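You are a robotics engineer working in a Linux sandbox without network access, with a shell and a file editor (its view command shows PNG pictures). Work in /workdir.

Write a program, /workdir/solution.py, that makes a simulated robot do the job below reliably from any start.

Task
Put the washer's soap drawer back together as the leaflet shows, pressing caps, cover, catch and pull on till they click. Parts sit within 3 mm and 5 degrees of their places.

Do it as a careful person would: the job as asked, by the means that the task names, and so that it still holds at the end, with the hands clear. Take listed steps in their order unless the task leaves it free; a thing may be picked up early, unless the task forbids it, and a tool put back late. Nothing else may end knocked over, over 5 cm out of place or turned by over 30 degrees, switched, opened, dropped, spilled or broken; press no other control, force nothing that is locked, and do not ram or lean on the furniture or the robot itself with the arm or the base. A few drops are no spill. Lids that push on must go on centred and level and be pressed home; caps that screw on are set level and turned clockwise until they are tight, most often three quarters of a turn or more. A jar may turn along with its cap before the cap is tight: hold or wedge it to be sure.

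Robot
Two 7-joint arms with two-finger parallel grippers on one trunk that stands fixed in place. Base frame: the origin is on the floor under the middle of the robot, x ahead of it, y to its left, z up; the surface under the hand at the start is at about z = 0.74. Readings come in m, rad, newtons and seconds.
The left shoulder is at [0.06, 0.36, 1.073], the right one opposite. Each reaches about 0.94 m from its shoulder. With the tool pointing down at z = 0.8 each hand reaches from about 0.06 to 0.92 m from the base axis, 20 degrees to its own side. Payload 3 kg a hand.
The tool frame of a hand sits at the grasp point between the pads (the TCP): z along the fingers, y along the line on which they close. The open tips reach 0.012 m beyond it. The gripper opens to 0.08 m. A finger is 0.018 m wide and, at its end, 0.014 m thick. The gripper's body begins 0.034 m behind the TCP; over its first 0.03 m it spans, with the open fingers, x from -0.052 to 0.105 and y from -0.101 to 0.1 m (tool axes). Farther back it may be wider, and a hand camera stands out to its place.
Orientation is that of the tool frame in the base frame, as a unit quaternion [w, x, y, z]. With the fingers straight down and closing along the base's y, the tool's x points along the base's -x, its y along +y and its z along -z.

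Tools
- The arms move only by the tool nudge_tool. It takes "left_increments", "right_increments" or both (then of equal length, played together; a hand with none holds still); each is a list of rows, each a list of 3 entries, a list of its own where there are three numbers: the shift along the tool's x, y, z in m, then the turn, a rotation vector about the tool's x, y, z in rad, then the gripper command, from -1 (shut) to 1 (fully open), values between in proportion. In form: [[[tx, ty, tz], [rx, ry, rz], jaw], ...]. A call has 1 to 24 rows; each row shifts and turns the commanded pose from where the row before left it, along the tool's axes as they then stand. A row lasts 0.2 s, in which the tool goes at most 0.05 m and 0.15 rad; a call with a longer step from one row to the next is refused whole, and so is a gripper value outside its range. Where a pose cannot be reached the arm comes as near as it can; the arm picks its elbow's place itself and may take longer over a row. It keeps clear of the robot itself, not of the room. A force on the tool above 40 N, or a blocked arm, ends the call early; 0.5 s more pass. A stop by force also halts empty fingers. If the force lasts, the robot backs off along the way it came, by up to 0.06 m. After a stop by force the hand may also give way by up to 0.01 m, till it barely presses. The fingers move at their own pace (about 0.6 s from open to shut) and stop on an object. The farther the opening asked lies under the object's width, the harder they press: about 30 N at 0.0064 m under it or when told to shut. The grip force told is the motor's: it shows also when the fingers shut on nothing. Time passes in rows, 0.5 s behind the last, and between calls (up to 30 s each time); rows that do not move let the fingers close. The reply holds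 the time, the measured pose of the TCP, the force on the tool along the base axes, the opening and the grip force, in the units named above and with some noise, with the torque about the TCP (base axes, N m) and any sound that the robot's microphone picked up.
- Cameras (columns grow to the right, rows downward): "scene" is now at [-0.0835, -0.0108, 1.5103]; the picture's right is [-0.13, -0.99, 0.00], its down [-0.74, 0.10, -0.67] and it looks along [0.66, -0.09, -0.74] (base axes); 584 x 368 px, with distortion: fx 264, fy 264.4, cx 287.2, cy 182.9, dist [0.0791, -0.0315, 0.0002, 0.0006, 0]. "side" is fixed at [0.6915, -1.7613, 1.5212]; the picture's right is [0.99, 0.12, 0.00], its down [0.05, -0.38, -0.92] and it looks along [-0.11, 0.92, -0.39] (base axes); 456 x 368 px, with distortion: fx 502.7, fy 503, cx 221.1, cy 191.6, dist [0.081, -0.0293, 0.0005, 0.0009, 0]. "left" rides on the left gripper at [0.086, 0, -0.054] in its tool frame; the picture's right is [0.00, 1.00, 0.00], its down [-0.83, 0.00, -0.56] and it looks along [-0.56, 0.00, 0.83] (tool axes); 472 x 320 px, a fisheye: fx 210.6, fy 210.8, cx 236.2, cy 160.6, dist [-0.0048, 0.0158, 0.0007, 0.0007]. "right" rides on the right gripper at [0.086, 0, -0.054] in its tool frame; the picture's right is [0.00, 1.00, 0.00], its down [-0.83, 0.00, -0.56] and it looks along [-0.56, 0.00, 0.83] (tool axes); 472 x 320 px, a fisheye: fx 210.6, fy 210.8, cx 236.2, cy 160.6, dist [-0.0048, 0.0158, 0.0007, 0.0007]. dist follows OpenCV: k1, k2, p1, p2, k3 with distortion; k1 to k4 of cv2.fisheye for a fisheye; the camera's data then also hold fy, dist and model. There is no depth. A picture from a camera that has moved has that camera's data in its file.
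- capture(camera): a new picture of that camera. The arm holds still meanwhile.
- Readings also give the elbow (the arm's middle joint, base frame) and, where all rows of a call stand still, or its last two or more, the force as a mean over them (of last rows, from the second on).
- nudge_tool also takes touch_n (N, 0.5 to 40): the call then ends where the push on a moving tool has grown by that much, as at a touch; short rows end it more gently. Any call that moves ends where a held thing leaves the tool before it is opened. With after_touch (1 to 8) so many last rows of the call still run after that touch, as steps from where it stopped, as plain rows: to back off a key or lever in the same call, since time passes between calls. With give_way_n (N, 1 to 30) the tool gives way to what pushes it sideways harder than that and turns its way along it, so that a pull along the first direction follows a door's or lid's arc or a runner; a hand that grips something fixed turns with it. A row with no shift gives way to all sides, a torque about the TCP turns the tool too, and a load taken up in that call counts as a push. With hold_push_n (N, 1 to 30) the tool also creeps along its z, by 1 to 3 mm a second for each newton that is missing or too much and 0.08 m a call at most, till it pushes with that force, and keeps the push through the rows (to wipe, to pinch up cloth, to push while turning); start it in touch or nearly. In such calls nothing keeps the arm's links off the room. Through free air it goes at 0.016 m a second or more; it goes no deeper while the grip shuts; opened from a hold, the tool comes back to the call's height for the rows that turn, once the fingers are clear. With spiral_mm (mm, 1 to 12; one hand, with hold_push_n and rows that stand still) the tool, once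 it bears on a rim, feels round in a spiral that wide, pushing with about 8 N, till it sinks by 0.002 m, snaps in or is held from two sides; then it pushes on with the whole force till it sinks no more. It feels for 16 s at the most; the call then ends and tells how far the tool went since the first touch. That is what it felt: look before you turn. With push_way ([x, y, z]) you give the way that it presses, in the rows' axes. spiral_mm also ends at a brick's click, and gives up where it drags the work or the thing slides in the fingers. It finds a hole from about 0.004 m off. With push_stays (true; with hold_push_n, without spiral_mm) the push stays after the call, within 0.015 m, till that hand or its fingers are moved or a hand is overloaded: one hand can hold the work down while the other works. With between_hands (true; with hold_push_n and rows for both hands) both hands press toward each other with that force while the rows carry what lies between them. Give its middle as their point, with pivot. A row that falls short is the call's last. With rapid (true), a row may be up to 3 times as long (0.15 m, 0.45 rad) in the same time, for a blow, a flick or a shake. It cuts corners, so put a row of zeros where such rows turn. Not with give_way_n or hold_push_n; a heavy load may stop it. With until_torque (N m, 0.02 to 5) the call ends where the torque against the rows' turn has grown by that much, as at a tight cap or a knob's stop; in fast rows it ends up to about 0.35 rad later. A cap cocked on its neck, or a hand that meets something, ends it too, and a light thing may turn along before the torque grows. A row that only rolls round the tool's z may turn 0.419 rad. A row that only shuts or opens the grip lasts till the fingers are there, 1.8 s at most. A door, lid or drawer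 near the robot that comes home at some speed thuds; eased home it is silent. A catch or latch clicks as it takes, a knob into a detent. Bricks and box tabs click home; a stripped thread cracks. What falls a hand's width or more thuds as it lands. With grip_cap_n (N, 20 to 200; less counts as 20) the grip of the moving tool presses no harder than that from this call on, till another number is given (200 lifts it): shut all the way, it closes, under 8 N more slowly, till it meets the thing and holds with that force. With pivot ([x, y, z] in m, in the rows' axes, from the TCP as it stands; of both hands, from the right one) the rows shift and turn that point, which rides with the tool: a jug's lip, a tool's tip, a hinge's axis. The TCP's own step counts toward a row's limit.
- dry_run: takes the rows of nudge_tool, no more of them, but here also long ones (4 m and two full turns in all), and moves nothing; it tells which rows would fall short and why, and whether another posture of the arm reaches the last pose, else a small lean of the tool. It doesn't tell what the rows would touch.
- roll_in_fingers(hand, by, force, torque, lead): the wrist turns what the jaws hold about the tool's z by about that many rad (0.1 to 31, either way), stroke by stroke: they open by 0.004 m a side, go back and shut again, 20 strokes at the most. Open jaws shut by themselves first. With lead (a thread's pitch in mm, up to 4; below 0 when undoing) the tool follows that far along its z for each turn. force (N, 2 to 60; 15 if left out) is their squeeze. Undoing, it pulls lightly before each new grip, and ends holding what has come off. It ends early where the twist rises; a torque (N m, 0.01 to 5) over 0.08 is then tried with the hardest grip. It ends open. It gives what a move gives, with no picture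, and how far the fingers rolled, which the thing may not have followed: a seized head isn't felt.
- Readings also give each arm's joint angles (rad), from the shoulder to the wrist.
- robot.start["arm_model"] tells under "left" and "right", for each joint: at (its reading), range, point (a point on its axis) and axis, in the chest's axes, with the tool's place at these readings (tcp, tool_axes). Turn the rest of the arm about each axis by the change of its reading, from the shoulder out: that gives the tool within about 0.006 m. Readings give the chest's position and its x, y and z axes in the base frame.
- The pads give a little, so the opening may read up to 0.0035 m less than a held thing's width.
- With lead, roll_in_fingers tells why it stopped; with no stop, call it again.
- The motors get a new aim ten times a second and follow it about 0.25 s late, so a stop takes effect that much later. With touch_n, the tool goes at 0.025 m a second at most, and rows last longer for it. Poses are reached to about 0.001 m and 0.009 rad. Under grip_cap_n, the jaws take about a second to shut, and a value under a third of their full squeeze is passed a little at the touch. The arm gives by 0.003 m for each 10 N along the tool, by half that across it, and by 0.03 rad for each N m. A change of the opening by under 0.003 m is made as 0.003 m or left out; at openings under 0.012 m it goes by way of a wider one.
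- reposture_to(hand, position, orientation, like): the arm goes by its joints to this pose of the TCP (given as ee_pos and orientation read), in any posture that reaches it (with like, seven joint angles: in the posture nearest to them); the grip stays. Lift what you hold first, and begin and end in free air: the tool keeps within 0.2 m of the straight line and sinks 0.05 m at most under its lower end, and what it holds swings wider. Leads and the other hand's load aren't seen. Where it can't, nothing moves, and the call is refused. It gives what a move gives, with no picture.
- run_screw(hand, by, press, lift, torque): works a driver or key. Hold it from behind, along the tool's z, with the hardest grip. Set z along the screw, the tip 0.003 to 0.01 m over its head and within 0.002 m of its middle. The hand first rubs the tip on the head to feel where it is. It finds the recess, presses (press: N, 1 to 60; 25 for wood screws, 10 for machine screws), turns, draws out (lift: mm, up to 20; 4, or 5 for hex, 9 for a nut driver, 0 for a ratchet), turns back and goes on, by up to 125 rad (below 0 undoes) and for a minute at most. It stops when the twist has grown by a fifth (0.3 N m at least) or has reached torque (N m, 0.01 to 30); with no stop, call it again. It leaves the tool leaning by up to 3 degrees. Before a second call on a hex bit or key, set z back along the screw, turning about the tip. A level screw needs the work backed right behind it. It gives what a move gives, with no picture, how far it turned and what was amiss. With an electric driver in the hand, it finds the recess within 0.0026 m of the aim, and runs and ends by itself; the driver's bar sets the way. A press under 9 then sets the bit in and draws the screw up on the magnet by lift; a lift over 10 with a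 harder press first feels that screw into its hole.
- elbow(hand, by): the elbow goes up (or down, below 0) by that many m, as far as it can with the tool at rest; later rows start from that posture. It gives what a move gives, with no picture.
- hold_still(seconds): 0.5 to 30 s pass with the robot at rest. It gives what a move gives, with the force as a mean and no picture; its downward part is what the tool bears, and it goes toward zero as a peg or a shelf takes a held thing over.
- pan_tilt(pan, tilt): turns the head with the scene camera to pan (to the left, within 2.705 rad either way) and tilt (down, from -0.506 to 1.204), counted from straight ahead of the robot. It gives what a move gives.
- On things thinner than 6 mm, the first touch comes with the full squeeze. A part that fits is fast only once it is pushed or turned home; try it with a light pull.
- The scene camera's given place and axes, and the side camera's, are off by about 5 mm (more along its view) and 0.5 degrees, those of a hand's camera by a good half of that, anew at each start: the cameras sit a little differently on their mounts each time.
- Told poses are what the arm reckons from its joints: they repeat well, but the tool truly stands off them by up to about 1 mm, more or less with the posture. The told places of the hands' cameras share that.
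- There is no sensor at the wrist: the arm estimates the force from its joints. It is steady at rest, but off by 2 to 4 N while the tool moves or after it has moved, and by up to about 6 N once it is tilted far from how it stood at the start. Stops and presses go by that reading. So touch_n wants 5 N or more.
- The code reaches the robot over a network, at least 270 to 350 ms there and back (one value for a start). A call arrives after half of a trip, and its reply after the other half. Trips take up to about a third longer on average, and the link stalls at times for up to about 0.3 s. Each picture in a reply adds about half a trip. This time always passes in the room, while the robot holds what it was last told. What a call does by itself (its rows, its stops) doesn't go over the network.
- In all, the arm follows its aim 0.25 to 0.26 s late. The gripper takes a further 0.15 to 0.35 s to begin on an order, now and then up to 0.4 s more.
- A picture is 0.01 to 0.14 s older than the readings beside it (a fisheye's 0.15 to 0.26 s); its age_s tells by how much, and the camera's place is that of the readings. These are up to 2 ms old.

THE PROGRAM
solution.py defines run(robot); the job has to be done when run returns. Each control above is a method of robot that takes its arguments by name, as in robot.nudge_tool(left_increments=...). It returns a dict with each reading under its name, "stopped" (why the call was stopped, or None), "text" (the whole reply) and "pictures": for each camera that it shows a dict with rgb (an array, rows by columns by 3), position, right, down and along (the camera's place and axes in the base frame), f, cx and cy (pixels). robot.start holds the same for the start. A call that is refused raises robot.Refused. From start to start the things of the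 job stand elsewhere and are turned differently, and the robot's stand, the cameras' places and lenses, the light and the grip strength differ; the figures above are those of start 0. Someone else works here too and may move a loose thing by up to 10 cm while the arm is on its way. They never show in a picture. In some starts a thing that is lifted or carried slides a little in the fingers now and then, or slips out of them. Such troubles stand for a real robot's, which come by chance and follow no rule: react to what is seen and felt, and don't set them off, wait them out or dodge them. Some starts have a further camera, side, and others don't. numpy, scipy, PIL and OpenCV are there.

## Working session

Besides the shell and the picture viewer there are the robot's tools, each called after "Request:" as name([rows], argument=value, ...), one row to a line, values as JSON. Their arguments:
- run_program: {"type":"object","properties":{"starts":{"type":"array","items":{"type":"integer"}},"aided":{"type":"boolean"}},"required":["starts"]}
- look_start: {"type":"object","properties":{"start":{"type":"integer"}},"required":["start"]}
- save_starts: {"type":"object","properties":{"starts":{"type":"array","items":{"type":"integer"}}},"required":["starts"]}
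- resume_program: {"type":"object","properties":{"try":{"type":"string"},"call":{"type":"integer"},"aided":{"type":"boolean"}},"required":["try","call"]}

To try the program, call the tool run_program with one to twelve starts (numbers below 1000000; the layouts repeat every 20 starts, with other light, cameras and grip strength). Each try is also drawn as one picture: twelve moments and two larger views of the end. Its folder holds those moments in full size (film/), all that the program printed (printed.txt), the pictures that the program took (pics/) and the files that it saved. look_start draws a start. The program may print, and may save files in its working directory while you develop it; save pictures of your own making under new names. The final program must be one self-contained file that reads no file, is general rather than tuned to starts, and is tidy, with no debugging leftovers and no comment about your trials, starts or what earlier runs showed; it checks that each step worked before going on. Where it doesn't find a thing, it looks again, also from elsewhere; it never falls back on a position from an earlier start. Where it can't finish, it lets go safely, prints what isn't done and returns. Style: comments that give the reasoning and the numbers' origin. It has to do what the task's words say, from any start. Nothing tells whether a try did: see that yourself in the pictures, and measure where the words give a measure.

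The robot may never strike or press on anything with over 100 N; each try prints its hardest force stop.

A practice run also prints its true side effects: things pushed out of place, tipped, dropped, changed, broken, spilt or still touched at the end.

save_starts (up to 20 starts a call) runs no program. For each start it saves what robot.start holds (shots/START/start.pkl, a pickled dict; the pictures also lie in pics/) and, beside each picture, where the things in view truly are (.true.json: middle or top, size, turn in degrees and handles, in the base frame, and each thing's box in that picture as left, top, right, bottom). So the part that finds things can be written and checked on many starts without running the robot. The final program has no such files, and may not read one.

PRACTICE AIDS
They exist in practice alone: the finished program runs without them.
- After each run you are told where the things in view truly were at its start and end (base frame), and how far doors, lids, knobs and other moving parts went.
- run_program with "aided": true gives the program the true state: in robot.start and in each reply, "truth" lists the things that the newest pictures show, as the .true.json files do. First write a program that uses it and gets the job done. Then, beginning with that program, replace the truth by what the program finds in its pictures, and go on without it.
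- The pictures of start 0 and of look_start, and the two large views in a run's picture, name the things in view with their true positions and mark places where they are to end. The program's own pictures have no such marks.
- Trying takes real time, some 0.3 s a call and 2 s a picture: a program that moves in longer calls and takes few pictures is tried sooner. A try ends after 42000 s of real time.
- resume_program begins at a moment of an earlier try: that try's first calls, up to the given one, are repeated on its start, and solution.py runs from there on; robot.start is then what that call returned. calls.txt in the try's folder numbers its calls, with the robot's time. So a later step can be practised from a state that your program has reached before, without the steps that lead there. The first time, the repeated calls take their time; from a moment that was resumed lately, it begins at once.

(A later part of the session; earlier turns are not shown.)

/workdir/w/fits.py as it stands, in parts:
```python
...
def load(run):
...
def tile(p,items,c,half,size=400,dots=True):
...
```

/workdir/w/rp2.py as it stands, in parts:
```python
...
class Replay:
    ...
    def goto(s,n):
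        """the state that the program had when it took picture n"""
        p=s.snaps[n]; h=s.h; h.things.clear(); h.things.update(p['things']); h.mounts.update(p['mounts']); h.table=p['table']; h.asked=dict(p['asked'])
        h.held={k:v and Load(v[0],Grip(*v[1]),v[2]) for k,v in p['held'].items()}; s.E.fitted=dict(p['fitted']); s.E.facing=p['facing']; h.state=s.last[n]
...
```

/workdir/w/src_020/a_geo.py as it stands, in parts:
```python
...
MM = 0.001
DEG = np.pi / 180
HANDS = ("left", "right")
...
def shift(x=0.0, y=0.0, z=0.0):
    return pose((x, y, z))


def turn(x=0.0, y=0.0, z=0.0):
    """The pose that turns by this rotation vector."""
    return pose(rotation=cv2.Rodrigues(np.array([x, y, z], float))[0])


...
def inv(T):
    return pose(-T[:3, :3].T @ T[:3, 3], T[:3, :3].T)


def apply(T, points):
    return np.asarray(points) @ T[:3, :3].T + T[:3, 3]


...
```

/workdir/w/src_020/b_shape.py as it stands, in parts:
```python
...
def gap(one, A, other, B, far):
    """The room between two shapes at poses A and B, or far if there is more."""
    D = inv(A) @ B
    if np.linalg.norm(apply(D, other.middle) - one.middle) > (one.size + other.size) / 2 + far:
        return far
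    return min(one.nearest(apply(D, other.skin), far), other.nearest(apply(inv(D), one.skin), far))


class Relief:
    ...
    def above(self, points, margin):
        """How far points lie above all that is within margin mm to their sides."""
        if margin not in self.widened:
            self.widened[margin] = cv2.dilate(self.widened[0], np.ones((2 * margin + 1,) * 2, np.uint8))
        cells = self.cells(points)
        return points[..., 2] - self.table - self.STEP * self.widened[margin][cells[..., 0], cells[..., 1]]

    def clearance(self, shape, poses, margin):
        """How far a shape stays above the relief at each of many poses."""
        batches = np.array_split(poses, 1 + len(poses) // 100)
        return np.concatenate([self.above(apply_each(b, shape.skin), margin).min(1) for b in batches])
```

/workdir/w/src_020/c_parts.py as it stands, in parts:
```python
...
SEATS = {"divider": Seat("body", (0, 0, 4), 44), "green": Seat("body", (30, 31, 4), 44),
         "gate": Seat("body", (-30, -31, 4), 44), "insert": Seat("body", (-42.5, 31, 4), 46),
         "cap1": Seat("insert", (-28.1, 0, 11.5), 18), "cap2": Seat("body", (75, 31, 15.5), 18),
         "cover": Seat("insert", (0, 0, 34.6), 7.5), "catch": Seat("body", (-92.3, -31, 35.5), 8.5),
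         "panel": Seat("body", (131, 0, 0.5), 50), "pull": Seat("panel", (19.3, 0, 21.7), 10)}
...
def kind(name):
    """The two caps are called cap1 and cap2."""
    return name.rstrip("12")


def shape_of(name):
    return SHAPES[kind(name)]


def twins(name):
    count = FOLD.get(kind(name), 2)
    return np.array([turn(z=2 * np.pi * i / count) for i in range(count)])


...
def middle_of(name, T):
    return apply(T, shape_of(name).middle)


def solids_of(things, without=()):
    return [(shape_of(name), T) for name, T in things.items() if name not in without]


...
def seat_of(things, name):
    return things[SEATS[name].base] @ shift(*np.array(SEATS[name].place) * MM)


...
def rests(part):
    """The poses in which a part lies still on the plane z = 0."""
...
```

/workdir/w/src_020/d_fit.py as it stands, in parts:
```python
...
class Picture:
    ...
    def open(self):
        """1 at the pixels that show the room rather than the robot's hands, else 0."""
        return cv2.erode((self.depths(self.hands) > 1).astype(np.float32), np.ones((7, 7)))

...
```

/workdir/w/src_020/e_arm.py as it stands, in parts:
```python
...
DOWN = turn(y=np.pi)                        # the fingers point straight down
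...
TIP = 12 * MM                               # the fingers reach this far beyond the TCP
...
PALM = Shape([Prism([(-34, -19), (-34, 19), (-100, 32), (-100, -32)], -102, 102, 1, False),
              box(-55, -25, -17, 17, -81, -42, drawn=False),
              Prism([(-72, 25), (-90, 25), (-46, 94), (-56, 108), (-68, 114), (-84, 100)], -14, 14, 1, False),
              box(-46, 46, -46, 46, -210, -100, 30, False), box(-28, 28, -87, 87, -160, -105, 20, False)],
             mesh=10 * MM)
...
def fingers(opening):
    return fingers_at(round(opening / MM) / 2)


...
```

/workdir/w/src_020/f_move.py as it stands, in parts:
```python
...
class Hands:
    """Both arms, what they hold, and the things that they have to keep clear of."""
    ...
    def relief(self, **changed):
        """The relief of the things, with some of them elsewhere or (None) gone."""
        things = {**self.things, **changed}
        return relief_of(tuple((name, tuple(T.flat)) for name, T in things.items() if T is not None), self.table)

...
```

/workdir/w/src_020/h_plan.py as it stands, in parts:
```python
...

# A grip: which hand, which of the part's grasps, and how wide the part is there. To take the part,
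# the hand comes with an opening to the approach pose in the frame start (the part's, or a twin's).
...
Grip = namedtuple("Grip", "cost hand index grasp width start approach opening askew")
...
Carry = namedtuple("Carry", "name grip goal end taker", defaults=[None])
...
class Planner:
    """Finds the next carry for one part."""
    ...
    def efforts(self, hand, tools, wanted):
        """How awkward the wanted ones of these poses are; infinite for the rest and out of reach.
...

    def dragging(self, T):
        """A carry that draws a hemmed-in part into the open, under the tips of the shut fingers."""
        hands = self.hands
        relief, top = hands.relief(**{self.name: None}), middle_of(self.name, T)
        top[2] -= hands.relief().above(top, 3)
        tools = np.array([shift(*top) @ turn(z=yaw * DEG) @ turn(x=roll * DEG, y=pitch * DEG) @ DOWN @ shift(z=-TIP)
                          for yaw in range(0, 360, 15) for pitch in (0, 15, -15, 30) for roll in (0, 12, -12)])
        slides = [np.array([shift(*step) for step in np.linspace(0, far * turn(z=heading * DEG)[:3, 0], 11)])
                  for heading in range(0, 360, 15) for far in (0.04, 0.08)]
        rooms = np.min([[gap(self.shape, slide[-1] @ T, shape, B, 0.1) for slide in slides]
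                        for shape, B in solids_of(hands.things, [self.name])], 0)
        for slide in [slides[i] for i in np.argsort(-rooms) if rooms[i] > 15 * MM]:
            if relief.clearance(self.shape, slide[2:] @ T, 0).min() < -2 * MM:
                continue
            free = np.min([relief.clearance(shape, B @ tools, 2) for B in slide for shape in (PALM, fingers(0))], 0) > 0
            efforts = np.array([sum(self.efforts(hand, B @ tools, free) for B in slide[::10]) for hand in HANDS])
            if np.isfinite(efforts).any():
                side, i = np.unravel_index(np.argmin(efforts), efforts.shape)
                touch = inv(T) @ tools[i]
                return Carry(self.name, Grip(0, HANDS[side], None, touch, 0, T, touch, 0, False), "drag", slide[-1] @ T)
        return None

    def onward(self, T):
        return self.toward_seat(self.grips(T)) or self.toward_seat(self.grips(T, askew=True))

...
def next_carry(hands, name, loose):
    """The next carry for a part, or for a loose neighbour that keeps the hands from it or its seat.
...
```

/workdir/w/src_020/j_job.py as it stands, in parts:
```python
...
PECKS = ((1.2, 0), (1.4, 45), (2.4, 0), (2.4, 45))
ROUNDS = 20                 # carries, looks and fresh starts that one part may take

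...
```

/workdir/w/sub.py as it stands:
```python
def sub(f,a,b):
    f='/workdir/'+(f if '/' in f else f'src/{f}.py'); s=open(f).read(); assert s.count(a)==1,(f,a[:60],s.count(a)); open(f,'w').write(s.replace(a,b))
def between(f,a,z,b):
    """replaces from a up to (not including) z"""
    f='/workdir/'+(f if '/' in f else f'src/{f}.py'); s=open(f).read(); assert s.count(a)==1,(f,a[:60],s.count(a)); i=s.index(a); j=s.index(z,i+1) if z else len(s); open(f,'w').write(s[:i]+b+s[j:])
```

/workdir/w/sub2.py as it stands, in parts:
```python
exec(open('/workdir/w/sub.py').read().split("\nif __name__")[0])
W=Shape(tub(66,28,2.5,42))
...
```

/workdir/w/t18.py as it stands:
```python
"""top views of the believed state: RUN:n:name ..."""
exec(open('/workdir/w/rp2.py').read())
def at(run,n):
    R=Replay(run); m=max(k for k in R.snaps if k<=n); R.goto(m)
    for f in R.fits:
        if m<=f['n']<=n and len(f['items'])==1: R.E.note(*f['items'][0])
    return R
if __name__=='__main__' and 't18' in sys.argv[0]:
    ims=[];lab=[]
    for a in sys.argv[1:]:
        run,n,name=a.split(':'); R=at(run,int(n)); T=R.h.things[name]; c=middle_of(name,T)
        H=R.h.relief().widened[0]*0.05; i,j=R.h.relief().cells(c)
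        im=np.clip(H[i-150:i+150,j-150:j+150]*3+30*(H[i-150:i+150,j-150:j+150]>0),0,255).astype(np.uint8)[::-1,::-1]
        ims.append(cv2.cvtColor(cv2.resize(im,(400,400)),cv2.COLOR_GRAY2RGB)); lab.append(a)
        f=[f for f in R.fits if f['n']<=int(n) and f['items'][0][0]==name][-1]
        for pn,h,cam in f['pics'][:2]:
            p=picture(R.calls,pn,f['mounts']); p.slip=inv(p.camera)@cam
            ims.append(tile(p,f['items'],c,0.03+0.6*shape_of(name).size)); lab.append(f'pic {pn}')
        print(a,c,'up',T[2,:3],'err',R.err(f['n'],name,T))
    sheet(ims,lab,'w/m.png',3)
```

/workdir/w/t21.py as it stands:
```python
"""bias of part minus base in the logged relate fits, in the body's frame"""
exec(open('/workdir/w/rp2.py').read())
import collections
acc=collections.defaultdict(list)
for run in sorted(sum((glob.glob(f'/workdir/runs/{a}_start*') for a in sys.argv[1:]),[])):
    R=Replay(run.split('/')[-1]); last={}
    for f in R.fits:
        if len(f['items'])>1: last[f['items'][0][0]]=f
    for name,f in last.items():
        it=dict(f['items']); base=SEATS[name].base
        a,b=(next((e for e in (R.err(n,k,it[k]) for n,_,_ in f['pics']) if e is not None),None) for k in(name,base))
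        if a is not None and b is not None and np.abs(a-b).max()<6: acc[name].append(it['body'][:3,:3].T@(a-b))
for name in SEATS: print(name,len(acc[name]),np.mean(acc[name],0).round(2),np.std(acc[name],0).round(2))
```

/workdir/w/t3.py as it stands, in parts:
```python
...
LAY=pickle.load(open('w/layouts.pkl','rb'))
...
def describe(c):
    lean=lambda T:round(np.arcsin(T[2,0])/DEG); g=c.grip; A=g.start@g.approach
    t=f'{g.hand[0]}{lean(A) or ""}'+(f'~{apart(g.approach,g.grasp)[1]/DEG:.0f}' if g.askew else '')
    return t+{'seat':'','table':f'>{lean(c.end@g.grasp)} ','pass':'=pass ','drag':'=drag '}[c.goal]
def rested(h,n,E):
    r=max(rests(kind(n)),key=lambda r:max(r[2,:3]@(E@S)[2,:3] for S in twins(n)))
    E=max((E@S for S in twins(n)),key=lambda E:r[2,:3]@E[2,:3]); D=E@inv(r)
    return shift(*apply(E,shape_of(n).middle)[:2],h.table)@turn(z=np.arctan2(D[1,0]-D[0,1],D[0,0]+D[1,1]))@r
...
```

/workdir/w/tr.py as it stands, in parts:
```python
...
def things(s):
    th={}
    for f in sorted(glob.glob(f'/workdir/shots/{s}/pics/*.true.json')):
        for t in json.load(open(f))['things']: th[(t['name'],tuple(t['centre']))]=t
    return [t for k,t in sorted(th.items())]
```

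Request:
run_program(starts=[309], aided=true)

```text
start 309: the program ran to its end; ended at 1213 s after 688 calls; force stops 0; side effects: none; picture: runs/021_start309/film.png
truly, at the start (base frame, m): white dispenser body middle [0.593, -0.13, 0.766], turned 69.0 degrees; long grey divider middle [0.888, 0.142, 0.769], turned -97.0 degrees; short green divider middle [0.803, 0.224, 0.772], turned -3.0 degrees; orange liquid gate middle [0.797, 0.103, 0.776], turned -3.0 degrees; light blue softener insert middle [0.823, -0.335, 0.761], turned 132.0 degrees; white front panel middle [0.725, -0.599, 0.775], turned -100.0 degrees; purple siphon cap middle [0.767, 0.004, 0.749], turned 163.0 degrees; purple siphon cap middle [0.73, -0.361, 0.749], turned -73.0 degrees; light blue softener cover middle [0.703, -0.45, 0.753], turned -2.0 degrees; red release catch middle [0.807, -0.091, 0.751], turned 116.0 degrees; silver drawer pull middle [0.858, -0.171, 0.75], turned -114.0 degrees
truly, at the end (base frame, m): white dispenser body middle [0.592, -0.13, 0.766], turned 69.0 degrees; long grey divider middle [0.591, -0.134, 0.767], turned 69.0 degrees; short green divider middle [0.573, -0.095, 0.77], turned 68.0 degrees; orange liquid gate middle [0.608, -0.174, 0.774], turned 68.0 degrees; light blue softener insert middle [0.545, -0.164, 0.765], turned 68.0 degrees; white front panel middle [0.642, -0.005, 0.776], turned 69.0 degrees; purple siphon cap middle [0.589, -0.053, 0.77], turned 43.0 degrees; light blue softener cover middle [0.545, -0.164, 0.792], turned 68.0 degrees; red release catch middle [0.586, -0.231, 0.787], turned 68.0 degrees; silver drawer pull middle [0.646, 0.005, 0.773], turned 69.0 degrees
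The drawer is together.
```

```bash
cd /workdir; head -30 runs/021_start309/out.txt; cat w/rp.py | head -40; cat w/calls.py; cat w/lib.py; sed -n 59,75p runs/020_start309/calls.txt; python3 w/calls.py 021_start309 59 76
```

```text
[28] survey leaflet:0.85/0.82 body:0.87/0.78
  [39] locate body 0.88/0.00 moved 1.0 up [0. 0. 1.] err [ 0.7 -0.7 -0.5]
  [39] calibrate fit body moved [1.4 0.8 0.  0.1 0.  0.2] sup [0.87 0.9  0.9 ] [ 897 1177 1138] err [0.4 0.9 0. ]
  [39] calibrate fit body moved [1.4 0.8 0.  0.1 0.  0.2] sup [0.87 0.9  0.9 ] [ 897 1179 1138] err [0.4 0.9 0. ]
  [39] calibrate fit body moved [1.4 0.8 0.  0.1 0.  0.2] sup [0.87 0.9  0.9 ] [ 897 1177 1138] err [0.4 0.9 0. ]
  [39] calibrate fit body moved [1.4 0.8 0.  0.1 0.  0.2] sup [0.87 0.9  0.9 ] [ 897 1178 1136] err [0.3 0.9 0. ]
  [39] calibrate fit body moved [1.4 0.8 0.  0.1 0.  0.2] sup [0.87 0.9  0.9 ] [ 897 1180 1131] err [0.4 0.9 0. ]
  [39] calibrate fit body moved [1.4 0.8 0.  0.1 0.  0.2] sup [0.87 0.9  0.9 ] [ 897 1177 1138] err [0.4 0.9 0. ]
  [39] calibrate fit body moved [1.4 0.8 0.  0.1 0.  0.2] sup [0.87 0.9  0.9 ] [ 897 1177 1138] err [0.4 0.9 0. ]
  [39] calibrate fit body moved [-1.3 -0.8  0.  -0.1 -0.   0.1] sup [0.76 0.83 0.8 ] [ 889 1156 1172] err [-2.8 -7.6  0. ]
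  [39] calibrate fit body moved [-1.3 -0.8  0.  -0.1 -0.   0.1] sup [0.76 0.83 0.8 ] [ 889 1156 1172] err [-2.8 -7.6  0. ]
  [39] calibrate fit body moved [-1.3 -0.8  0.  -0.1 -0.   0.1] sup [0.76 0.83 0.8 ] [ 889 1156 1172] err [-2.8 -7.6  0. ]
  [39] calibrate fit body moved [-1.3 -0.8  0.  -0.1 -0.   0.1] sup [0.76 0.83 0.8 ] [ 889 1157 1172] err [-2.8 -7.6  0. ]
  [39] calibrate fit body moved [-1.3 -0.8  0.  -0.1 -0.   0.1] sup [0.76 0.83 0.8 ] [ 888 1157 1171] err [-2.8 -7.6  0. ]
  [39] calibrate fit body moved [-1.3 -0.8  0.  -0.1 -0.   0.1] sup [0.76 0.83 0.8 ] [ 889 1156 1171] err [-2.8 -7.6  0. ]
  [39] calibrate fit body moved [-1.3 -0.8  0.  -0.1 -0.   0.1] sup [0.76 0.83 0.8 ] [ 889 1156 1171] err [-2.8 -7.6  0. ]
  [50] locate body 0.83/0.00 moved 1.4 up [-0.  0.  1.] err [-0.9  0.7 -0.7]
  [50] calibrate fit body moved [-0.2  0.   0.1  0.  -0.  -0.5] sup [0.85 0.83 0.82] [1157  857  848] err [-1.1  0.5  0.1]
  [50] calibrate fit body moved [-0.2  0.   0.1  0.  -0.  -0.5] sup [0.85 0.83 0.82] [1156  858  850] err [-1.1  0.5  0.1]
  [50] calibrate fit body moved [-0.2  0.   0.1  0.  -0.  -0.5] sup [0.85 0.83 0.82] [1156  858  850] err [-1.1  0.5  0.1]
  [50] calibrate fit body moved [-0.2  0.   0.1  0.  -0.  -0.5] sup [0.85 0.83 0.82] [1157  857  848] err [-1.1  0.5  0.1]
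  [50] calibrate fit body moved [-0.2  0.   0.1  0.  -0.  -0.5] sup [0.85 0.83 0.82] [1157  857  849] err [-1.1  0.5  0.1]
  [50] calibrate fit body moved [-0.2 -0.1  0.1 -0.2 -0.  -1. ] sup [0.85 0.83 0.86] [1154  858 1154] err [-1.   0.5  0.1]
  [50] calibrate fit body moved [-0.2  0.   0.1  0.  -0.  -0.5] sup [0.85 0.83 0.82] [1157  858  848] err [-1.1  0.5  0.1]
  [50] calibrate fit body moved [ 0.3 -0.   0.  -0.1  0.  -0.4] sup [0.81 0.72 0.72] [1090  881  869] err [-4.4 -8.   0. ]
  [50] calibrate fit body moved [ 0.3 -0.   0.  -0.1  0.  -0.4] sup [0.81 0.72 0.72] [1087  881  869] err [-4.4 -8.   0. ]
  [50] calibrate fit body moved [ 0.3 -0.   0.  -0.1  0.  -0.4] sup [0.81 0.72 0.72] [1092  881  869] err [-4.4 -8.   0. ]
  [50] calibrate fit body moved [ 0.3 -0.   0.  -0.1  0.  -0.4] sup [0.81 0.72 0.72] [1090  881  869] err [-4.4 -8.   0. ]
  [50] calibrate fit body moved [ 0.3 -0.   0.  -0.1  0.  -0.4] sup [0.81 0.72 0.72] [1090  881  869] err [-4.4 -8.   0. ]
  [50] calibrate fit body moved [ 0.2  0.1  0.1  0.2  0.  -0.9] sup [0.81 0.72 0.78] [1085  882 1171] err [-4.4 -7.9  0.1]
exec(open('/workdir/w/fits.py').read().split("if __name__")[0])
import time
class R: pass
def state(run,n,name):
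    D,calls,fits=load(run); f=[f for f in fits if f['n']==n and f['items'][0][0]==name][-1]
    st=[s for s in D['log'][-1]['states'] if s['n']<n][-1]
    r=R(); r.start=D['start']; h=Hands(r); E=Eyes(h); h.things.update(f['things']); h.mounts.update(f['mounts']); h.table=f['table']; E.fitted=st['fitted']; E.facing=st['facing']
    if name in st['things']: h.things[name]=st['things'][name]
    P=[picture(calls,pn,h.mounts) for pn,_,_ in f['pics']]
    t=[t for t in calls[n]['out'].get('truth',[]) if NAMES.get(t['name'])==kind(name)]
    return h,E,P,t
def used(p,E,name,T,c,half,size=520,reach=3):
    """tile with the edge points used: green found, red not"""
    im=tile(p,[],c,half,size); o=Outline(shape_of(name),T,p,[(shape_of(n),B) for n,B in E.things.items() if n!=name]+p.hands)
    if len(o)<2: return im
    tg,nr,con=o.measure(T,reach); miss,_,_=edge_rows(o,T,tg,nr); w=edge_weights(miss,con,reach); at,_=o.in_picture(T)
    d=np.linalg.norm(c-p.camera[:3,3]); z=unit(c-p.camera[:3,3]); x=unit(np.cross(z,(0,0,1))); y=np.cross(z,x)
    r=p.rays(at); Q=p.camera[:3,3]+r*(d/(r@z))[:,None]-c
    for u,k in zip(np.c_[Q@x,Q@y]*size/(2*half)+size/2-.5,w):
        if abs(u).max()<2000: cv2.circle(im,(int(u[0]*16),int(u[1]*16)),14,(int(255*(1-k)),int(255*k),0),-1,cv2.LINE_AA,4)
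    return im
"""python3 w/calls.py RUN a b: poses and forces of calls"""
import pickle,sys,numpy as np
np.set_printoptions(precision=1,suppress=True,linewidth=200)
exec(open('/workdir/w/fits.py').read().split('if __name__')[0]); L=load(sys.argv[1])[0]['log']; np.set_printoptions(precision=1)
for e in L:
    if 'n' in e and int(sys.argv[2])<=e['n']<=int(sys.argv[3]):
        o=e['out']
        if e['call']=='dry_run': continue
        if e['call']=='capture': print(e['n'],'capture',e['kw']); continue
        h=[h for h in('left','right') if h+'_increments' in e['kw']]; h=h[0] if h else e['kw'].get('hand','left')
        rows=e['kw'].get(h+'_increments',[])
        print(e['n'],h,len(rows),'sum',np.sum([r[0] for r in rows],0)*1e3,{k:v for k,v in e['kw'].items() if 'incr' not in k},'pos',np.array(o[h+'_ee_pos'])*1e3,'F',np.array(o[h+'_ft_force']),'op %.1f'%(o[h+'_opening']*1e3),str(o['stopped'] or '')[:60],o.get('heard') or '')
import glob,sys,pickle,json
for _f in sorted(glob.glob('/workdir/src/[a-z]_*.py')):
    exec(compile(open(_f).read(),_f,'exec'))
from PIL import Image, ImageDraw
np.set_printoptions(precision=2,suppress=True,linewidth=200)
NAMES={'white dispenser body':'body','long grey divider':'divider','short green divider':'green','orange liquid gate':'gate','light blue softener insert':'insert','white front panel':'panel','purple siphon cap':'cap','light blue softener cover':'cover','red release catch':'catch','silver drawer pull':'pull','wooden drying rack':'rack','leaflet':'leaflet'}
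def true_pose(t):
    n=NAMES[t['name']]; R=turn(z=t['yaw']*DEG)
    if n=='cap' and t['tilt']>45: R=R@turn(y=-np.pi/2)
    return shift(*t['centre'])@R@shift(*-SHAPES[n].middle)@shift(z=-0.008*(n=='rack'))
def sheet(ims,labels,out,cols):
    h=max(i.shape[0] for i in ims);w=max(i.shape[1] for i in ims); rows=(len(ims)+cols-1)//cols
    W=Image.new('RGB',(w*cols,h*rows))
    for k,(i,l) in enumerate(zip(ims,labels)):
        I=Image.fromarray(i); ImageDraw.Draw(I).text((3,3),l,fill=(255,255,0)); W.paste(I,((k%cols)*w,(k//cols)*h))
    W.save(out)
def zoom(pic,centre,half,size,marks=()):
    """crop round a pixel; marks: list of (pixels,colour)"""
    s=size/(2*half); M=np.array([[s,0,size/2-centre[0]*s],[0,s,size/2-centre[1]*s]])
    im=cv2.warpAffine(np.clip(pic.rgb,0,255).astype(np.uint8),M,(size,size),flags=cv2.INTER_CUBIC)
    for px,col in marks:
        for u in np.asarray(px)@M[:,:2].T+M[:,2]:
            if 0<=u[0]<size-1 and 0<=u[1]<size-1: cv2.circle(im,(int(u[0]*16),int(u[1]*16)),12,col,-1,cv2.LINE_AA,4)
    return im
def all_edges(shape,T,pic):
    eye=apply(inv(T),pic.camera[:3,3]); s=unit(eye-shape.points)
    f1,f2=np.sum(shape.face1*s,1),np.sum(shape.face2*s,1)
    k=((f1>0)!=(f2>0))|((f1>0)&(np.sum(shape.face1*shape.face2,1)<0.5))
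    k&=shape.first_hit(eye,shape.points+5e-5*(shape.face1+shape.face2))>0.999
    return pic.project(apply(T,shape.points[k]))
59 127.2 s dry_run
60 130.9 s nudge_tool
61 132.3 s nudge_tool
62 134.0 s nudge_tool
63 134.3 s capture
64 135.6 s nudge_tool
65 137.4 s nudge_tool
66 139.2 s nudge_tool
67 140.8 s nudge_tool
68 142.6 s nudge_tool
69 144.0 s nudge_tool
70 144.4 s dry_run
71 146.2 s nudge_tool
72 148.1 s nudge_tool
73 148.6 s dry_run
74 153.4 s nudge_tool
75 153.8 s capture
60 left 11 sum [-28.6  19.   43. ] {} pos [888.2 142.8 859.7] F [-1.6  1.6  2. ] op 80.2  
61 left 1 sum [0. 0. 0.] {} pos [888.1 142.7 859.7] F [-1.5  1.7  2. ] op 63.8  
62 left 5 sum [ 1.5 -8.9 19. ] {'touch_n': 6} pos [887.5 142.5 838.2] F [-2.2 -0.9  1.1] op 63.8  
63 capture {'camera': 'left'}
64 left 1 sum [-0.2  0.5 -1.3] {} pos [887.5 142.5 839.4] F [-2.1 -0.4  0.5] op 63.8  
65 left 5 sum [ 1.8 -9.3 20.7] {'touch_n': 6} pos [886.3 141.8 817. ] F [-0.6 -1.1  1. ] op 63.8  
66 left 5 sum [ 2.8 -8.3 21.4] {'touch_n': 6} pos [887.4 143.1 794.2] F [-1.  -0.3  1.9] op 63.8  
67 left 3 sum [ 0.  -3.3  7.6] {'touch_n': 6} pos [888.3 142.7 786. ] F [-0.2 -0.3  1.8] op 63.8  
68 left 1 sum [0. 0. 0.] {} pos [887.7 142.5 785.4] F [-0.4 -0.7  1.4] op 3.4  
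69 left 3 sum [ -2.4  12.1 -27.3] {} pos [887.7 142.4 815.6] F [ 0.1 -0.8  1.1] op 3.4  
71 left 20 sum [-456.  -176.6 -109. ] {} pos [380.  158.4 868.3] F [ 2.  -1.6  0.6] op 3.4  
72 left 12 sum [ 4.5 -1.5 56.6] {'touch_n': 10} pos [380.5 158.8 812.1] F [-0.8 -1.5  0.8] op 3.4  
73 left 3 sum [ 0.3 -0.8 11.3] {'touch_n': 5} pos [380.  159.9 800.8] F [-0.5 -0.5  1.1] op 3.4  
74 left 3 sum [ 1.2 -0.1 11.3] {'touch_n': 5} pos [380.3 159.9 788.9] F [-0.5 -1.4  0.1] op 3.4  
75 left 5 sum [ 1.2  0.1 13.4] {'touch_n': 5} pos [380.6 160.3 781.8] F [-1.4 -0.6  0.4] op 3.4 stopped in row 5 (left hand): the force on the tool changed  
76 left 1 sum [0. 0. 0.] {} pos [380.6 160.3 781.7] F [-1.6 -0.6  0.1] op 13.3  
```

```bash
cd /workdir; cat > w/mkresume.py <<'EOF'
"""python3 w/mkresume.py RUN: writes w/dresume.py, which fills robot.start with the arm model of that run's start"""
import pickle,sys
s=pickle.load(open(f'/workdir/runs/{sys.argv[1]}/log.pkl','rb'))
keep={k:s[k] for k in s if k not in('pictures','truth','text')}
open('/workdir/w/dresume.py','w').write(f'''_run2=run
def run(robot):
    print('resumed:',robot.start.get('stopped'),robot.start.get('heard'),'arm_model' in robot.start)
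    for k,v in {keep!r}.items(): robot.start.setdefault(k,v)
    _run2(robot)
''')
EOF
python3 w/mkresume.py 021_start309; sed -i 's/^ROUNDS = 20 /ROUNDS = 20 /' src/j_job.py; echo 'ROUNDS=2' > w/dshort.py; python3 w/build.py dlog dtrace dresume dshort
```

```text
2458 lines
```

Request:
resume_program(try="020_start309", call=71, aided=true)

```text
start 309: the program ran to its end; ended at 340 s after 93 calls; force stops 0; side effects: none; picture: runs/022_start309/film.png
truly, at the start (base frame, m): white dispenser body middle [0.593, -0.13, 0.766], turned 69.0 degrees; long grey divider middle [0.888, 0.142, 0.769], turned -97.0 degrees; short green divider middle [0.803, 0.224, 0.772], turned -3.0 degrees; orange liquid gate middle [0.797, 0.103, 0.776], turned -3.0 degrees; light blue softener insert middle [0.823, -0.335, 0.761], turned 132.0 degrees; white front panel middle [0.725, -0.599, 0.775], turned -100.0 degrees; purple siphon cap middle [0.767, 0.004, 0.749], turned 163.0 degrees; purple siphon cap middle [0.73, -0.361, 0.749], turned -73.0 degrees; light blue softener cover middle [0.703, -0.45, 0.753], turned -2.0 degrees; red release catch middle [0.807, -0.091, 0.751], turned 116.0 degrees; silver drawer pull middle [0.858, -0.171, 0.75], turned -114.0 degrees
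truly, at the end (base frame, m): white dispenser body middle [0.593, -0.13, 0.766], turned 69.0 degrees; long grey divider middle [0.912, 0.141, 0.748], turned -96.0 degrees; short green divider middle [0.803, 0.224, 0.772], turned -3.0 degrees; orange liquid gate middle [0.797, 0.103, 0.776], turned -3.0 degrees; light blue softener insert middle [0.823, -0.335, 0.761], turned 132.0 degrees; white front panel middle [0.725, -0.599, 0.775], turned -100.0 degrees; purple siphon cap middle [0.767, 0.004, 0.749], turned 163.0 degrees; purple siphon cap middle [0.73, -0.361, 0.749], turned -73.0 degrees; light blue softener cover middle [0.703, -0.45, 0.753], turned -2.0 degrees; red release catch middle [0.807, -0.091, 0.751], turned 116.0 degrees; silver drawer pull middle [0.858, -0.171, 0.75], turned -114.0 degrees
resumed: stopped in row 4 (left hand): the held thing left the tool; the commanded pose is now the measured one None True
Not fitted: divider, green, gate, insert, cap1, cap2, cover, catch, panel, pull.
```

```bash
cd /workdir; grep -v calibrate runs/022_start309/out.txt | cut -c1-220
```

```text
[26] survey leaflet:0.88/0.81 body:0.87/0.78
  [37] locate body 0.87/0.00 moved 1.4 up [0. 0. 1.] err [ 1.  -0.2 -0.3]
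  [49] locate body 0.83/0.00 moved 1.8 up [-0.  0.  1.] err [-0.9  0.9 -0.4]
  mounts [ 1.61 -2.39 -1.16 -0.07  0.11 -0.38] [-0.94 -2.28 -0.76 -0.48  0.2   0.57] table 0.7400
[49] survey rack:0.79/0.29 panel:0.90/0.54 insert:0.86/0.74 cover:0.92/0.31 green:0.75/0.22 gate:0.76/0.28 catch:0.88/0.40 cap1:0.86/0.83 cap2:0.83/0.68 divider:0.72/0.54 pull:0.88/0.69
  [57] locate divider 0.78/0.57 moved 1.8 up [-0.   -1.    0.02] err [ 1.4  0.8 -1.6]
[57] TROUBLE no grasp within reach in next_carry<advance<fit_part<run
[83] survey leaflet:0.94/0.00 body:0.84/0.00
[83] survey rack:0.83/0.00 panel:0.93/0.00 insert:0.91/0.00 cover:0.97/0.00 green:0.80/0.00 gate:0.76/0.00 catch:0.95/0.00 cap1:0.88/0.00 cap2:0.77/0.00 divider:0.78/0.00 pull:0.90/0.00
  [85] unwound right 0.73 to 0.22
  [91] locate divider 0.80/0.58 moved 2.0 up [-0.   -1.    0.01] err [ 0.7  0.5 -1.3]
[91] TROUBLE no grasp within reach in next_carry<advance<fit_part<run
[91] FAILED divider t=271
end 93 278
memory 269
```

```bash
cd /workdir; cat > w/t22.py <<'EOF'
exec(open('/workdir/w/rp2.py').read())
R=Replay('022_start309'); R.goto(max(R.snaps)); h=R.h
f=[f for f in R.fits if f['items'][0][0]=='divider'][-1]; h.things['divider']=T=f['items'][0][1]
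pickle.dump(dict(h.things),open('/workdir/w/things309.pkl','wb'))
for n in ('divider','rack','leaflet'): print(n,apply(h.things[n],shape_of(n).corners).min(0)*1e3,apply(h.things[n],shape_of(n).corners).max(0)*1e3)
P=Planner(h,'divider')
starts=T@twins('divider'); square=(starts[:,None]@P.grasps).reshape(-1,4,4); W=np.tile(P.widths,2)
k=square[:,2,2]<-0.4; square,W=square[k],W[k]; rel=h.relief()
print(len(square),np.unique(W,return_counts=True))
palm=rel.clearance(PALM,square,5); 
eff=np.min([P.efforts(hd,square,np.ones(len(square),bool)) for hd in HANDS],0)
fin=np.array([rel.clearance(fingers(w+0.006),s[None],1)[0] for s,w in zip(square,W)])
for s,w,p,e,fi in zip(square,W,palm,eff,fin):
    if w>0.01 and (np.isfinite(e) or p>0.004): print(s[:3,3]*1e3,s[:3,2],f'palm {p*1e3:.0f} fingers {fi*1e3:.1f} effort {e:.1f}')
EOF
python3 w/t22.py | head -90
```

```text
divider [877.25  23.38 738.93] [948.14 259.59 754.39]
rack [777.46  50.62 737.99] [896.44 274.97 744.66]
leaflet [ 951.39 -376.24  740.32] [1150.94   47.16 1006.01]
336 (array([0.05]), array([336]))
[912.73 140.57 750.05] [ 0.02  0.26 -0.97] palm 18 fingers -7.7 effort inf
[912.66 139.54 753.92] [ 0.02  0.26 -0.97] palm 22 fingers -3.8 effort inf
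[912.59 138.5  757.78] [ 0.02  0.26 -0.97] palm 26 fingers 0.1 effort inf
[912.83 141.47 750.17] [-0.01  0.   -1.  ] palm 35 fingers -5.6 effort inf
[912.87 141.47 754.17] [-0.01  0.   -1.  ] palm 39 fingers -1.6 effort inf
[912.91 141.46 758.17] [-0.01  0.   -1.  ] palm 43 fingers 2.4 effort inf
[912.93 142.37 750.05] [-0.04 -0.26 -0.97] palm 28 fingers -7.7 effort inf
[913.08 143.4  753.92] [-0.04 -0.26 -0.97] palm 32 fingers -3.8 effort inf
[913.23 144.42 757.78] [-0.04 -0.26 -0.97] palm 35 fingers 0.0 effort inf
[913.01 143.21 749.7 ] [-0.06 -0.5  -0.87] palm 10 fingers -9.0 effort inf
[913.26 145.2  753.17] [-0.06 -0.5  -0.87] palm 13 fingers -5.5 effort inf
[913.51 147.18 756.63] [-0.06 -0.5  -0.87] palm 17 fingers -2.1 effort inf
[912.93 142.37 750.05] [-0.04 -0.26 -0.97] palm 21 fingers -7.7 effort inf
[913.08 143.4  753.92] [-0.04 -0.26 -0.97] palm 25 fingers -3.8 effort inf
[913.23 144.42 757.78] [-0.04 -0.26 -0.97] palm 29 fingers 0.0 effort inf
[912.83 141.47 750.17] [-0.01  0.   -1.  ] palm 35 fingers -5.6 effort inf
[912.87 141.47 754.17] [-0.01  0.   -1.  ] palm 39 fingers -1.6 effort inf
[912.91 141.46 758.17] [-0.01  0.   -1.  ] palm 43 fingers 2.4 effort inf
[912.73 140.57 750.05] [ 0.02  0.26 -0.97] palm 18 fingers -7.7 effort inf
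[912.66 139.54 753.92] [ 0.02  0.26 -0.97] palm 22 fingers -3.8 effort inf
[912.59 138.5  757.78] [ 0.02  0.26 -0.97] palm 26 fingers 0.1 effort inf
[918.63 195.25 750.04] [ 0.02  0.26 -0.97] palm 21 fingers -20.3 effort inf
[918.55 194.22 753.9 ] [ 0.02  0.26 -0.97] palm 25 fingers -16.5 effort inf
[918.48 193.19 757.76] [ 0.02  0.26 -0.97] palm 29 fingers -11.9 effort inf
[918.72 196.15 750.15] [-0.01  0.   -1.  ] palm 24 fingers -21.6 effort inf
[918.76 196.15 754.15] [-0.01  0.   -1.  ] palm 28 fingers -17.6 effort inf
[918.8  196.15 758.15] [-0.01  0.   -1.  ] palm 32 fingers -13.6 effort inf
[918.82 197.05 750.03] [-0.04 -0.26 -0.97] palm 18 fingers -23.6 effort inf
[918.97 198.08 753.9 ] [-0.04 -0.26 -0.97] palm 22 fingers -19.8 effort inf
[919.12 199.11 757.76] [-0.04 -0.26 -0.97] palm 26 fingers -15.9 effort inf
[918.91 197.89 749.68] [-0.06 -0.5  -0.87] palm 10 fingers -22.5 effort inf
[919.16 199.88 753.15] [-0.06 -0.5  -0.87] palm 13 fingers -21.5 effort inf
[919.4  201.86 756.61] [-0.06 -0.5  -0.87] palm 17 fingers -18.0 effort inf
[919.64 204.23 754.78] [-0.08 -0.7  -0.71] palm 5 fingers -19.8 effort inf
[919.16 199.88 753.15] [-0.06 -0.5  -0.87] palm 6 fingers -21.5 effort inf
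[919.4  201.86 756.61] [-0.06 -0.5  -0.87] palm 9 fingers -18.0 effort inf
[918.82 197.05 750.03] [-0.04 -0.26 -0.97] palm 18 fingers -23.6 effort inf
[918.97 198.08 753.9 ] [-0.04 -0.26 -0.97] palm 22 fingers -19.8 effort inf
[919.12 199.11 757.76] [-0.04 -0.26 -0.97] palm 26 fingers -15.9 effort inf
[918.72 196.15 750.15] [-0.01  0.   -1.  ] palm 24 fingers -21.6 effort inf
[918.76 196.15 754.15] [-0.01  0.   -1.  ] palm 28 fingers -17.6 effort inf
[918.8  196.15 758.15] [-0.01  0.   -1.  ] palm 32 fingers -13.6 effort inf
[918.63 195.25 750.04] [ 0.02  0.26 -0.97] palm 26 fingers -20.3 effort inf
[918.55 194.22 753.9 ] [ 0.02  0.26 -0.97] palm 32 fingers -16.5 effort inf
[918.48 193.19 757.76] [ 0.02  0.26 -0.97] palm 35 fingers -11.9 effort inf
[918.53 194.41 749.69] [ 0.05  0.5  -0.87] palm 10 fingers -19.8 effort inf
[918.35 192.42 753.15] [ 0.05  0.5  -0.87] palm 13 fingers -15.1 effort inf
[918.17 190.43 756.61] [ 0.05  0.5  -0.87] palm 17 fingers -10.3 effort inf
[907.12  88.53 749.72] [-0.06 -0.5  -0.87] palm 10 fingers -24.9 effort inf
[907.37  90.51 753.18] [-0.06 -0.5  -0.87] palm 13 fingers -21.5 effort inf
[907.62  92.5  756.65] [-0.06 -0.5  -0.87] palm 17 fingers -18.0 effort inf
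[922.38 230.05 750.02] [ 0.02  0.26 -0.97] palm 18 fingers -7.7 effort inf
[922.3  229.02 753.89] [ 0.02  0.26 -0.97] palm 22 fingers -3.9 effort inf
[922.23 227.99 757.75] [ 0.02  0.26 -0.97] palm 26 fingers -2.2 effort inf
[922.47 230.95 750.14] [-0.01  0.   -1.  ] palm 24 fingers -5.7 effort inf
[922.51 230.95 754.14] [-0.01  0.   -1.  ] palm 28 fingers -1.7 effort inf
[922.55 230.94 758.14] [-0.01  0.   -1.  ] palm 32 fingers 2.3 effort inf
[922.57 231.85 750.02] [-0.04 -0.26 -0.97] palm 21 fingers -19.0 effort inf
[922.72 232.88 753.89] [-0.04 -0.26 -0.97] palm 24 fingers -3.9 effort inf
[922.87 233.9  757.75] [-0.04 -0.26 -0.97] palm 28 fingers -0.0 effort inf
[922.66 232.69 749.67] [-0.06 -0.5  -0.87] palm 18 fingers -16.0 effort inf
[922.91 234.68 753.14] [-0.06 -0.5  -0.87] palm 22 fingers -5.6 effort inf
[923.15 236.66 756.6 ] [-0.06 -0.5  -0.87] palm 25 fingers -2.2 effort inf
[923.39 239.03 754.77] [-0.08 -0.7  -0.71] palm 5 fingers -3.9 effort inf
[922.91 234.68 753.14] [-0.06 -0.5  -0.87] palm 6 fingers -5.6 effort inf
[923.15 236.66 756.6 ] [-0.06 -0.5  -0.87] palm 9 fingers -2.2 effort inf
[922.57 231.85 750.02] [-0.04 -0.26 -0.97] palm 21 fingers -19.0 effort inf
[922.72 232.88 753.89] [-0.04 -0.26 -0.97] palm 24 fingers -3.9 effort inf
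[922.87 233.9  757.75] [-0.04 -0.26 -0.97] palm 28 fingers -0.0 effort inf
[922.47 230.95 750.14] [-0.01  0.   -1.  ] palm 24 fingers -5.7 effort inf
[922.51 230.95 754.14] [-0.01  0.   -1.  ] palm 28 fingers -1.7 effort inf
[922.55 230.94 758.14] [-0.01  0.   -1.  ] palm 32 fingers 2.3 effort inf
[922.38 230.05 750.02] [ 0.02  0.26 -0.97] palm 18 fingers -7.7 effort inf
[922.3  229.02 753.89] [ 0.02  0.26 -0.97] palm 22 fingers -3.9 effort inf
[922.23 227.99 757.75] [ 0.02  0.26 -0.97] palm 26 fingers -2.2 effort inf
[922.28 229.21 749.67] [ 0.05  0.5  -0.87] palm 10 fingers -11.0 effort inf
[922.1  227.22 753.14] [ 0.05  0.5  -0.87] palm 13 fingers -11.7 effort inf
[921.92 225.23 756.6 ] [ 0.05  0.5  -0.87] palm 17 fingers -10.7 effort inf
[912.73 140.57 750.05] [ 0.02  0.26 -0.97] palm 18 fingers -7.7 effort inf
[912.66 139.54 753.92] [ 0.02  0.26 -0.97] palm 22 fingers -3.8 effort inf
[912.59 138.5  757.78] [ 0.02  0.26 -0.97] palm 26 fingers 0.1 effort inf
[912.83 141.47 750.17] [-0.01  0.   -1.  ] palm 35 fingers -5.6 effort inf
[912.87 141.47 754.17] [-0.01  0.   -1.  ] palm 39 fingers -1.6 effort inf
[912.91 141.46 758.17] [-0.01  0.   -1.  ] palm 43 fingers 2.4 effort inf
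[912.93 142.37 750.05] [-0.04 -0.26 -0.97] palm 28 fingers -7.7 effort inf
[913.08 143.4  753.92] [-0.04 -0.26 -0.97] palm 32 fingers -3.8 effort infException ignored on flushing sys.stdout:
BrokenPipeError: [Errno 32] Broken pipe
```

```bash
cd /workdir; head -qn1 w/t18.py w/t19.py w/t20.py w/t21.py; cat w/t19.py; cat > /tmp/e.py <<'EOF'
exec(open('/workdir/w/sub.py').read())
between('h_plan','    def dragging(self, T):','    def onward(self, T):','''    def slides(self, T, relief):
        """Free, straight ways over the table after which the part has 15 mm of room, the best first.

        Room counts for a place, and lying too far out for an upright hand against it. The long
        ways, which get past the rack or the body, come last.
        """
        shoulders = np.array([arm.shoulder[:2] for arm in self.hands.arms.values()])
        others, middle = solids_of(self.hands.things, [self.name]), middle_of(self.name, T)
        for lengths in ((0.04, 0.08), (0.16, 0.3)):
            ways = np.array([far * turn(z=heading * DEG)[:3, 0] for heading in range(0, 360, 5) for far in lengths])
            rooms = np.array([min(gap(self.shape, shift(*way) @ T, *solid, 0.1) for solid in others) for way in ways])
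            ends = (middle + ways)[:, :2]
            beyond = np.maximum(np.linalg.norm(ends[:, None] - shoulders, axis=2).min(1) - HANDY, 0)
            for i in np.argsort(beyond - rooms):
                if rooms[i] > 15 * MM and ends[i, 0] > NEAREST:
                    count = max(11, int(np.linalg.norm(ways[i]) / (8 * MM)))
                    slide = np.array([shift(*step) for step in np.linspace(0, ways[i], count)])
                    if relief.clearance(self.shape, slide[2:] @ T, 0).min() > -2 * MM:
                        yield slide

    def dragging(self, T):
        """A carry that draws a part into the open and within reach, under the tips of the shut fingers."""
        hands = self.hands
        relief, top = hands.relief(**{self.name: None}), middle_of(self.name, T)
        top[2] -= hands.relief().above(top, 3)
        tools = np.array([shift(*top) @ turn(z=yaw * DEG) @ turn(x=roll * DEG, y=pitch * DEG) @ DOWN @ shift(z=-TIP)
                          for yaw in range(0, 360, 15) for pitch in (0, 15, -15, 30, 45) for roll in (0, 12, -12)])
        for slide in self.slides(T, relief):
            free = np.ones(len(tools), bool)
            for B, shape in product(slide, (PALM, fingers(0))):
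                if free.any():
                    free[free] = relief.clearance(shape, B @ tools[free], 2) > 0
            efforts = np.array([sum(self.efforts(hand, B @ tools, free) for B in slide[[0, -1]]) for hand in HANDS])
            if np.isfinite(efforts).any():
                side, i = np.unravel_index(np.argmin(efforts), efforts.shape)
                touch = inv(T) @ tools[i]
                return Carry(self.name, Grip(0, HANDS[side], None, touch, 0, T, touch, 0, False), "drag", slide[-1] @ T)
        return None

''')
sub('h_plan','''# A grip: which hand,''','''NEAREST = 0.36              # a part is not put nearer to the robot than this: the table ends there
HANDY = 0.75                # an upright hand reaches the table about 0.8 m from its shoulder, and needs some play

# A grip: which hand,''')
EOF
python3 /tmp/e.py; python3 - <<'EOF'
import pickle,numpy as np
L=pickle.load(open('/workdir/w/layouts.pkl','rb'))
print(sorted(round(min(T[0,3] for T in l.values()),3) for l in L.values()))
print(sorted(round(max(T[0,3] for n,T in l.items() if n!='leaflet'),3) for l in L.values()))
print(sorted(round(max(abs(T[1,3]) for n,T in l.items() if n!='leaflet'),3) for l in L.values()))
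EOF
```

```text
"""top views of the believed state: RUN:n:name ..."""
"""replays the inspect that ended at call n: RUN name n"""
"""replays the calibration and rates it by free fits of loose parts: TAG part/of"""
"""bias of part minus base in the logged relate fits, in the body's frame"""
"""replays the inspect that ended at call n: RUN name n"""
exec(open('/workdir/w/rp2.py').read())
R=Replay(sys.argv[1]); name=sys.argv[2]; n=int(sys.argv[3])
f=[f for f in R.fits if f['n']==n and f['items'][0][0]==name][-1]; ns=[p[0] for p in f['pics']]
R.goto(ns[0]); P=[R.pic(k) for k in ns]; P+=P; R.E.look=lambda *a,**k:P.pop(0); t=time.time()
r=R.E.inspect(name,False); T=R.h.things[name]; print(ns,r,'was',f['items'][0][1][2,:3].round(2),'now',T[2,:3].round(2),round(time.time()-t))
c=middle_of(name,T); sheet([tile(R.pic(k),[(name,T)],c,0.02+0.6*shape_of(name).size) for k in ns[:2]],[str(k) for k in ns[:2]],f'w/m{sys.argv[4]}.png',2)
[np.float64(0.409), np.float64(0.425), np.float64(0.433), np.float64(0.441), np.float64(0.449), np.float64(0.455), np.float64(0.46), np.float64(0.473), np.float64(0.487), np.float64(0.493), np.float64(0.494), np.float64(0.508), np.float64(0.509), np.float64(0.51), np.float64(0.527), np.float64(0.542), np.float64(0.549), np.float64(0.555), np.float64(0.576), np.float64(0.591)]
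[np.float64(0.719), np.float64(0.765), np.float64(0.766), np.float64(0.77), np.float64(0.778), np.float64(0.785), np.float64(0.787), np.float64(0.798), np.float64(0.799), np.float64(0.802), np.float64(0.804), np.float64(0.818), np.float64(0.825), np.float64(0.835), np.float64(0.845), np.float64(0.856), np.float64(0.859), np.float64(0.888), np.float64(0.893), np.float64(0.902)]
[np.float64(0.401), np.float64(0.41), np.float64(0.425), np.float64(0.436), np.float64(0.443), np.float64(0.453), np.float64(0.457), np.float64(0.467), np.float64(0.469), np.float64(0.474), np.float64(0.485), np.float64(0.525), np.float64(0.529), np.float64(0.547), np.float64(0.55), np.float64(0.59), np.float64(0.596), np.float64(0.601), np.float64(0.601), np.float64(0.651)]
```

```bash
cd /workdir; cat > w/t23.py <<'EOF'
"""offline planner with parts toppled near their start places: SEED COUNT, or 309"""
exec(open('/workdir/w/t3.py').read().split("if __name__")[0])
def chain(h,n,loose):
    txt=''
    for it in range(7):
        try: c=next_carry(h,n,loose)
        except Trouble: return txt+'FAIL'
        txt+=(f'[{c.name}]' if c.name!=n else '')+describe(c)
        if c.goal=='drag': txt+=str(np.round(middle_of(n,c.end)[:2],2)); h.things[c.name]=c.end; continue
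        if c.goal!='table': return txt
        h.things[c.name]=rested(h,c.name,c.end)
    return txt+'LOOP'
def hands_of(s,things):
    r=R(); r.start=pickle.load(open(f'shots/{s}/start.pkl','rb')); h=Hands(r); h.things.update(things); return h
if sys.argv[1]=='309':
    t=time.time(); print(chain(hands_of(9,pickle.load(open('w/things309.pkl','rb'))),'divider',list(SEATS)),round(time.time()-t))
else:
    rng=np.random.default_rng(int(sys.argv[1]))
    far=[(s,n) for s in range(20) for n in SEATS if min(np.hypot(LAY[s][n][0,3]-0.06,LAY[s][n][1,3]-y) for y in (0.36,-0.36))>0.72]
    print(len(far),'far parts')
    for k in range(int(sys.argv[2])):
        s,n=far[rng.integers(len(far))]; h=hands_of(s,LAY[s]); loose=list(SEATS)
        for m in SEATS:
            if m==n: break
            h.things[m]=seat_of(h.things,m); loose.remove(m)
        for _ in range(200):
            RS=rests(kind(n)); j=rng.integers(len(RS))
            T=shift(*(middle_of(n,LAY[s][n])[:2]+rng.normal(0,0.04,2)),0.74)@turn(z=rng.uniform(0,7))@RS[j]
            if min(gap(shape_of(n),T,sh,B,0.01) for sh,B in solids_of(h.things,[n]))>0.001: break
        h.things[n]=T; t=time.time(); m=middle_of(n,T)
        print(s,n,j,m[:2].round(2),'reach %.2f'%min(np.hypot(m[0]-0.06,m[1]-y) for y in (0.36,-0.36)),chain(h,n,loose),round(time.time()-t),flush=True)
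EOF
timeout 500 python3 w/t23.py 309
```

```text
l30=drag [0.94 0.44]l30=drag [0.87 0.49]l15~20=pass  15
```

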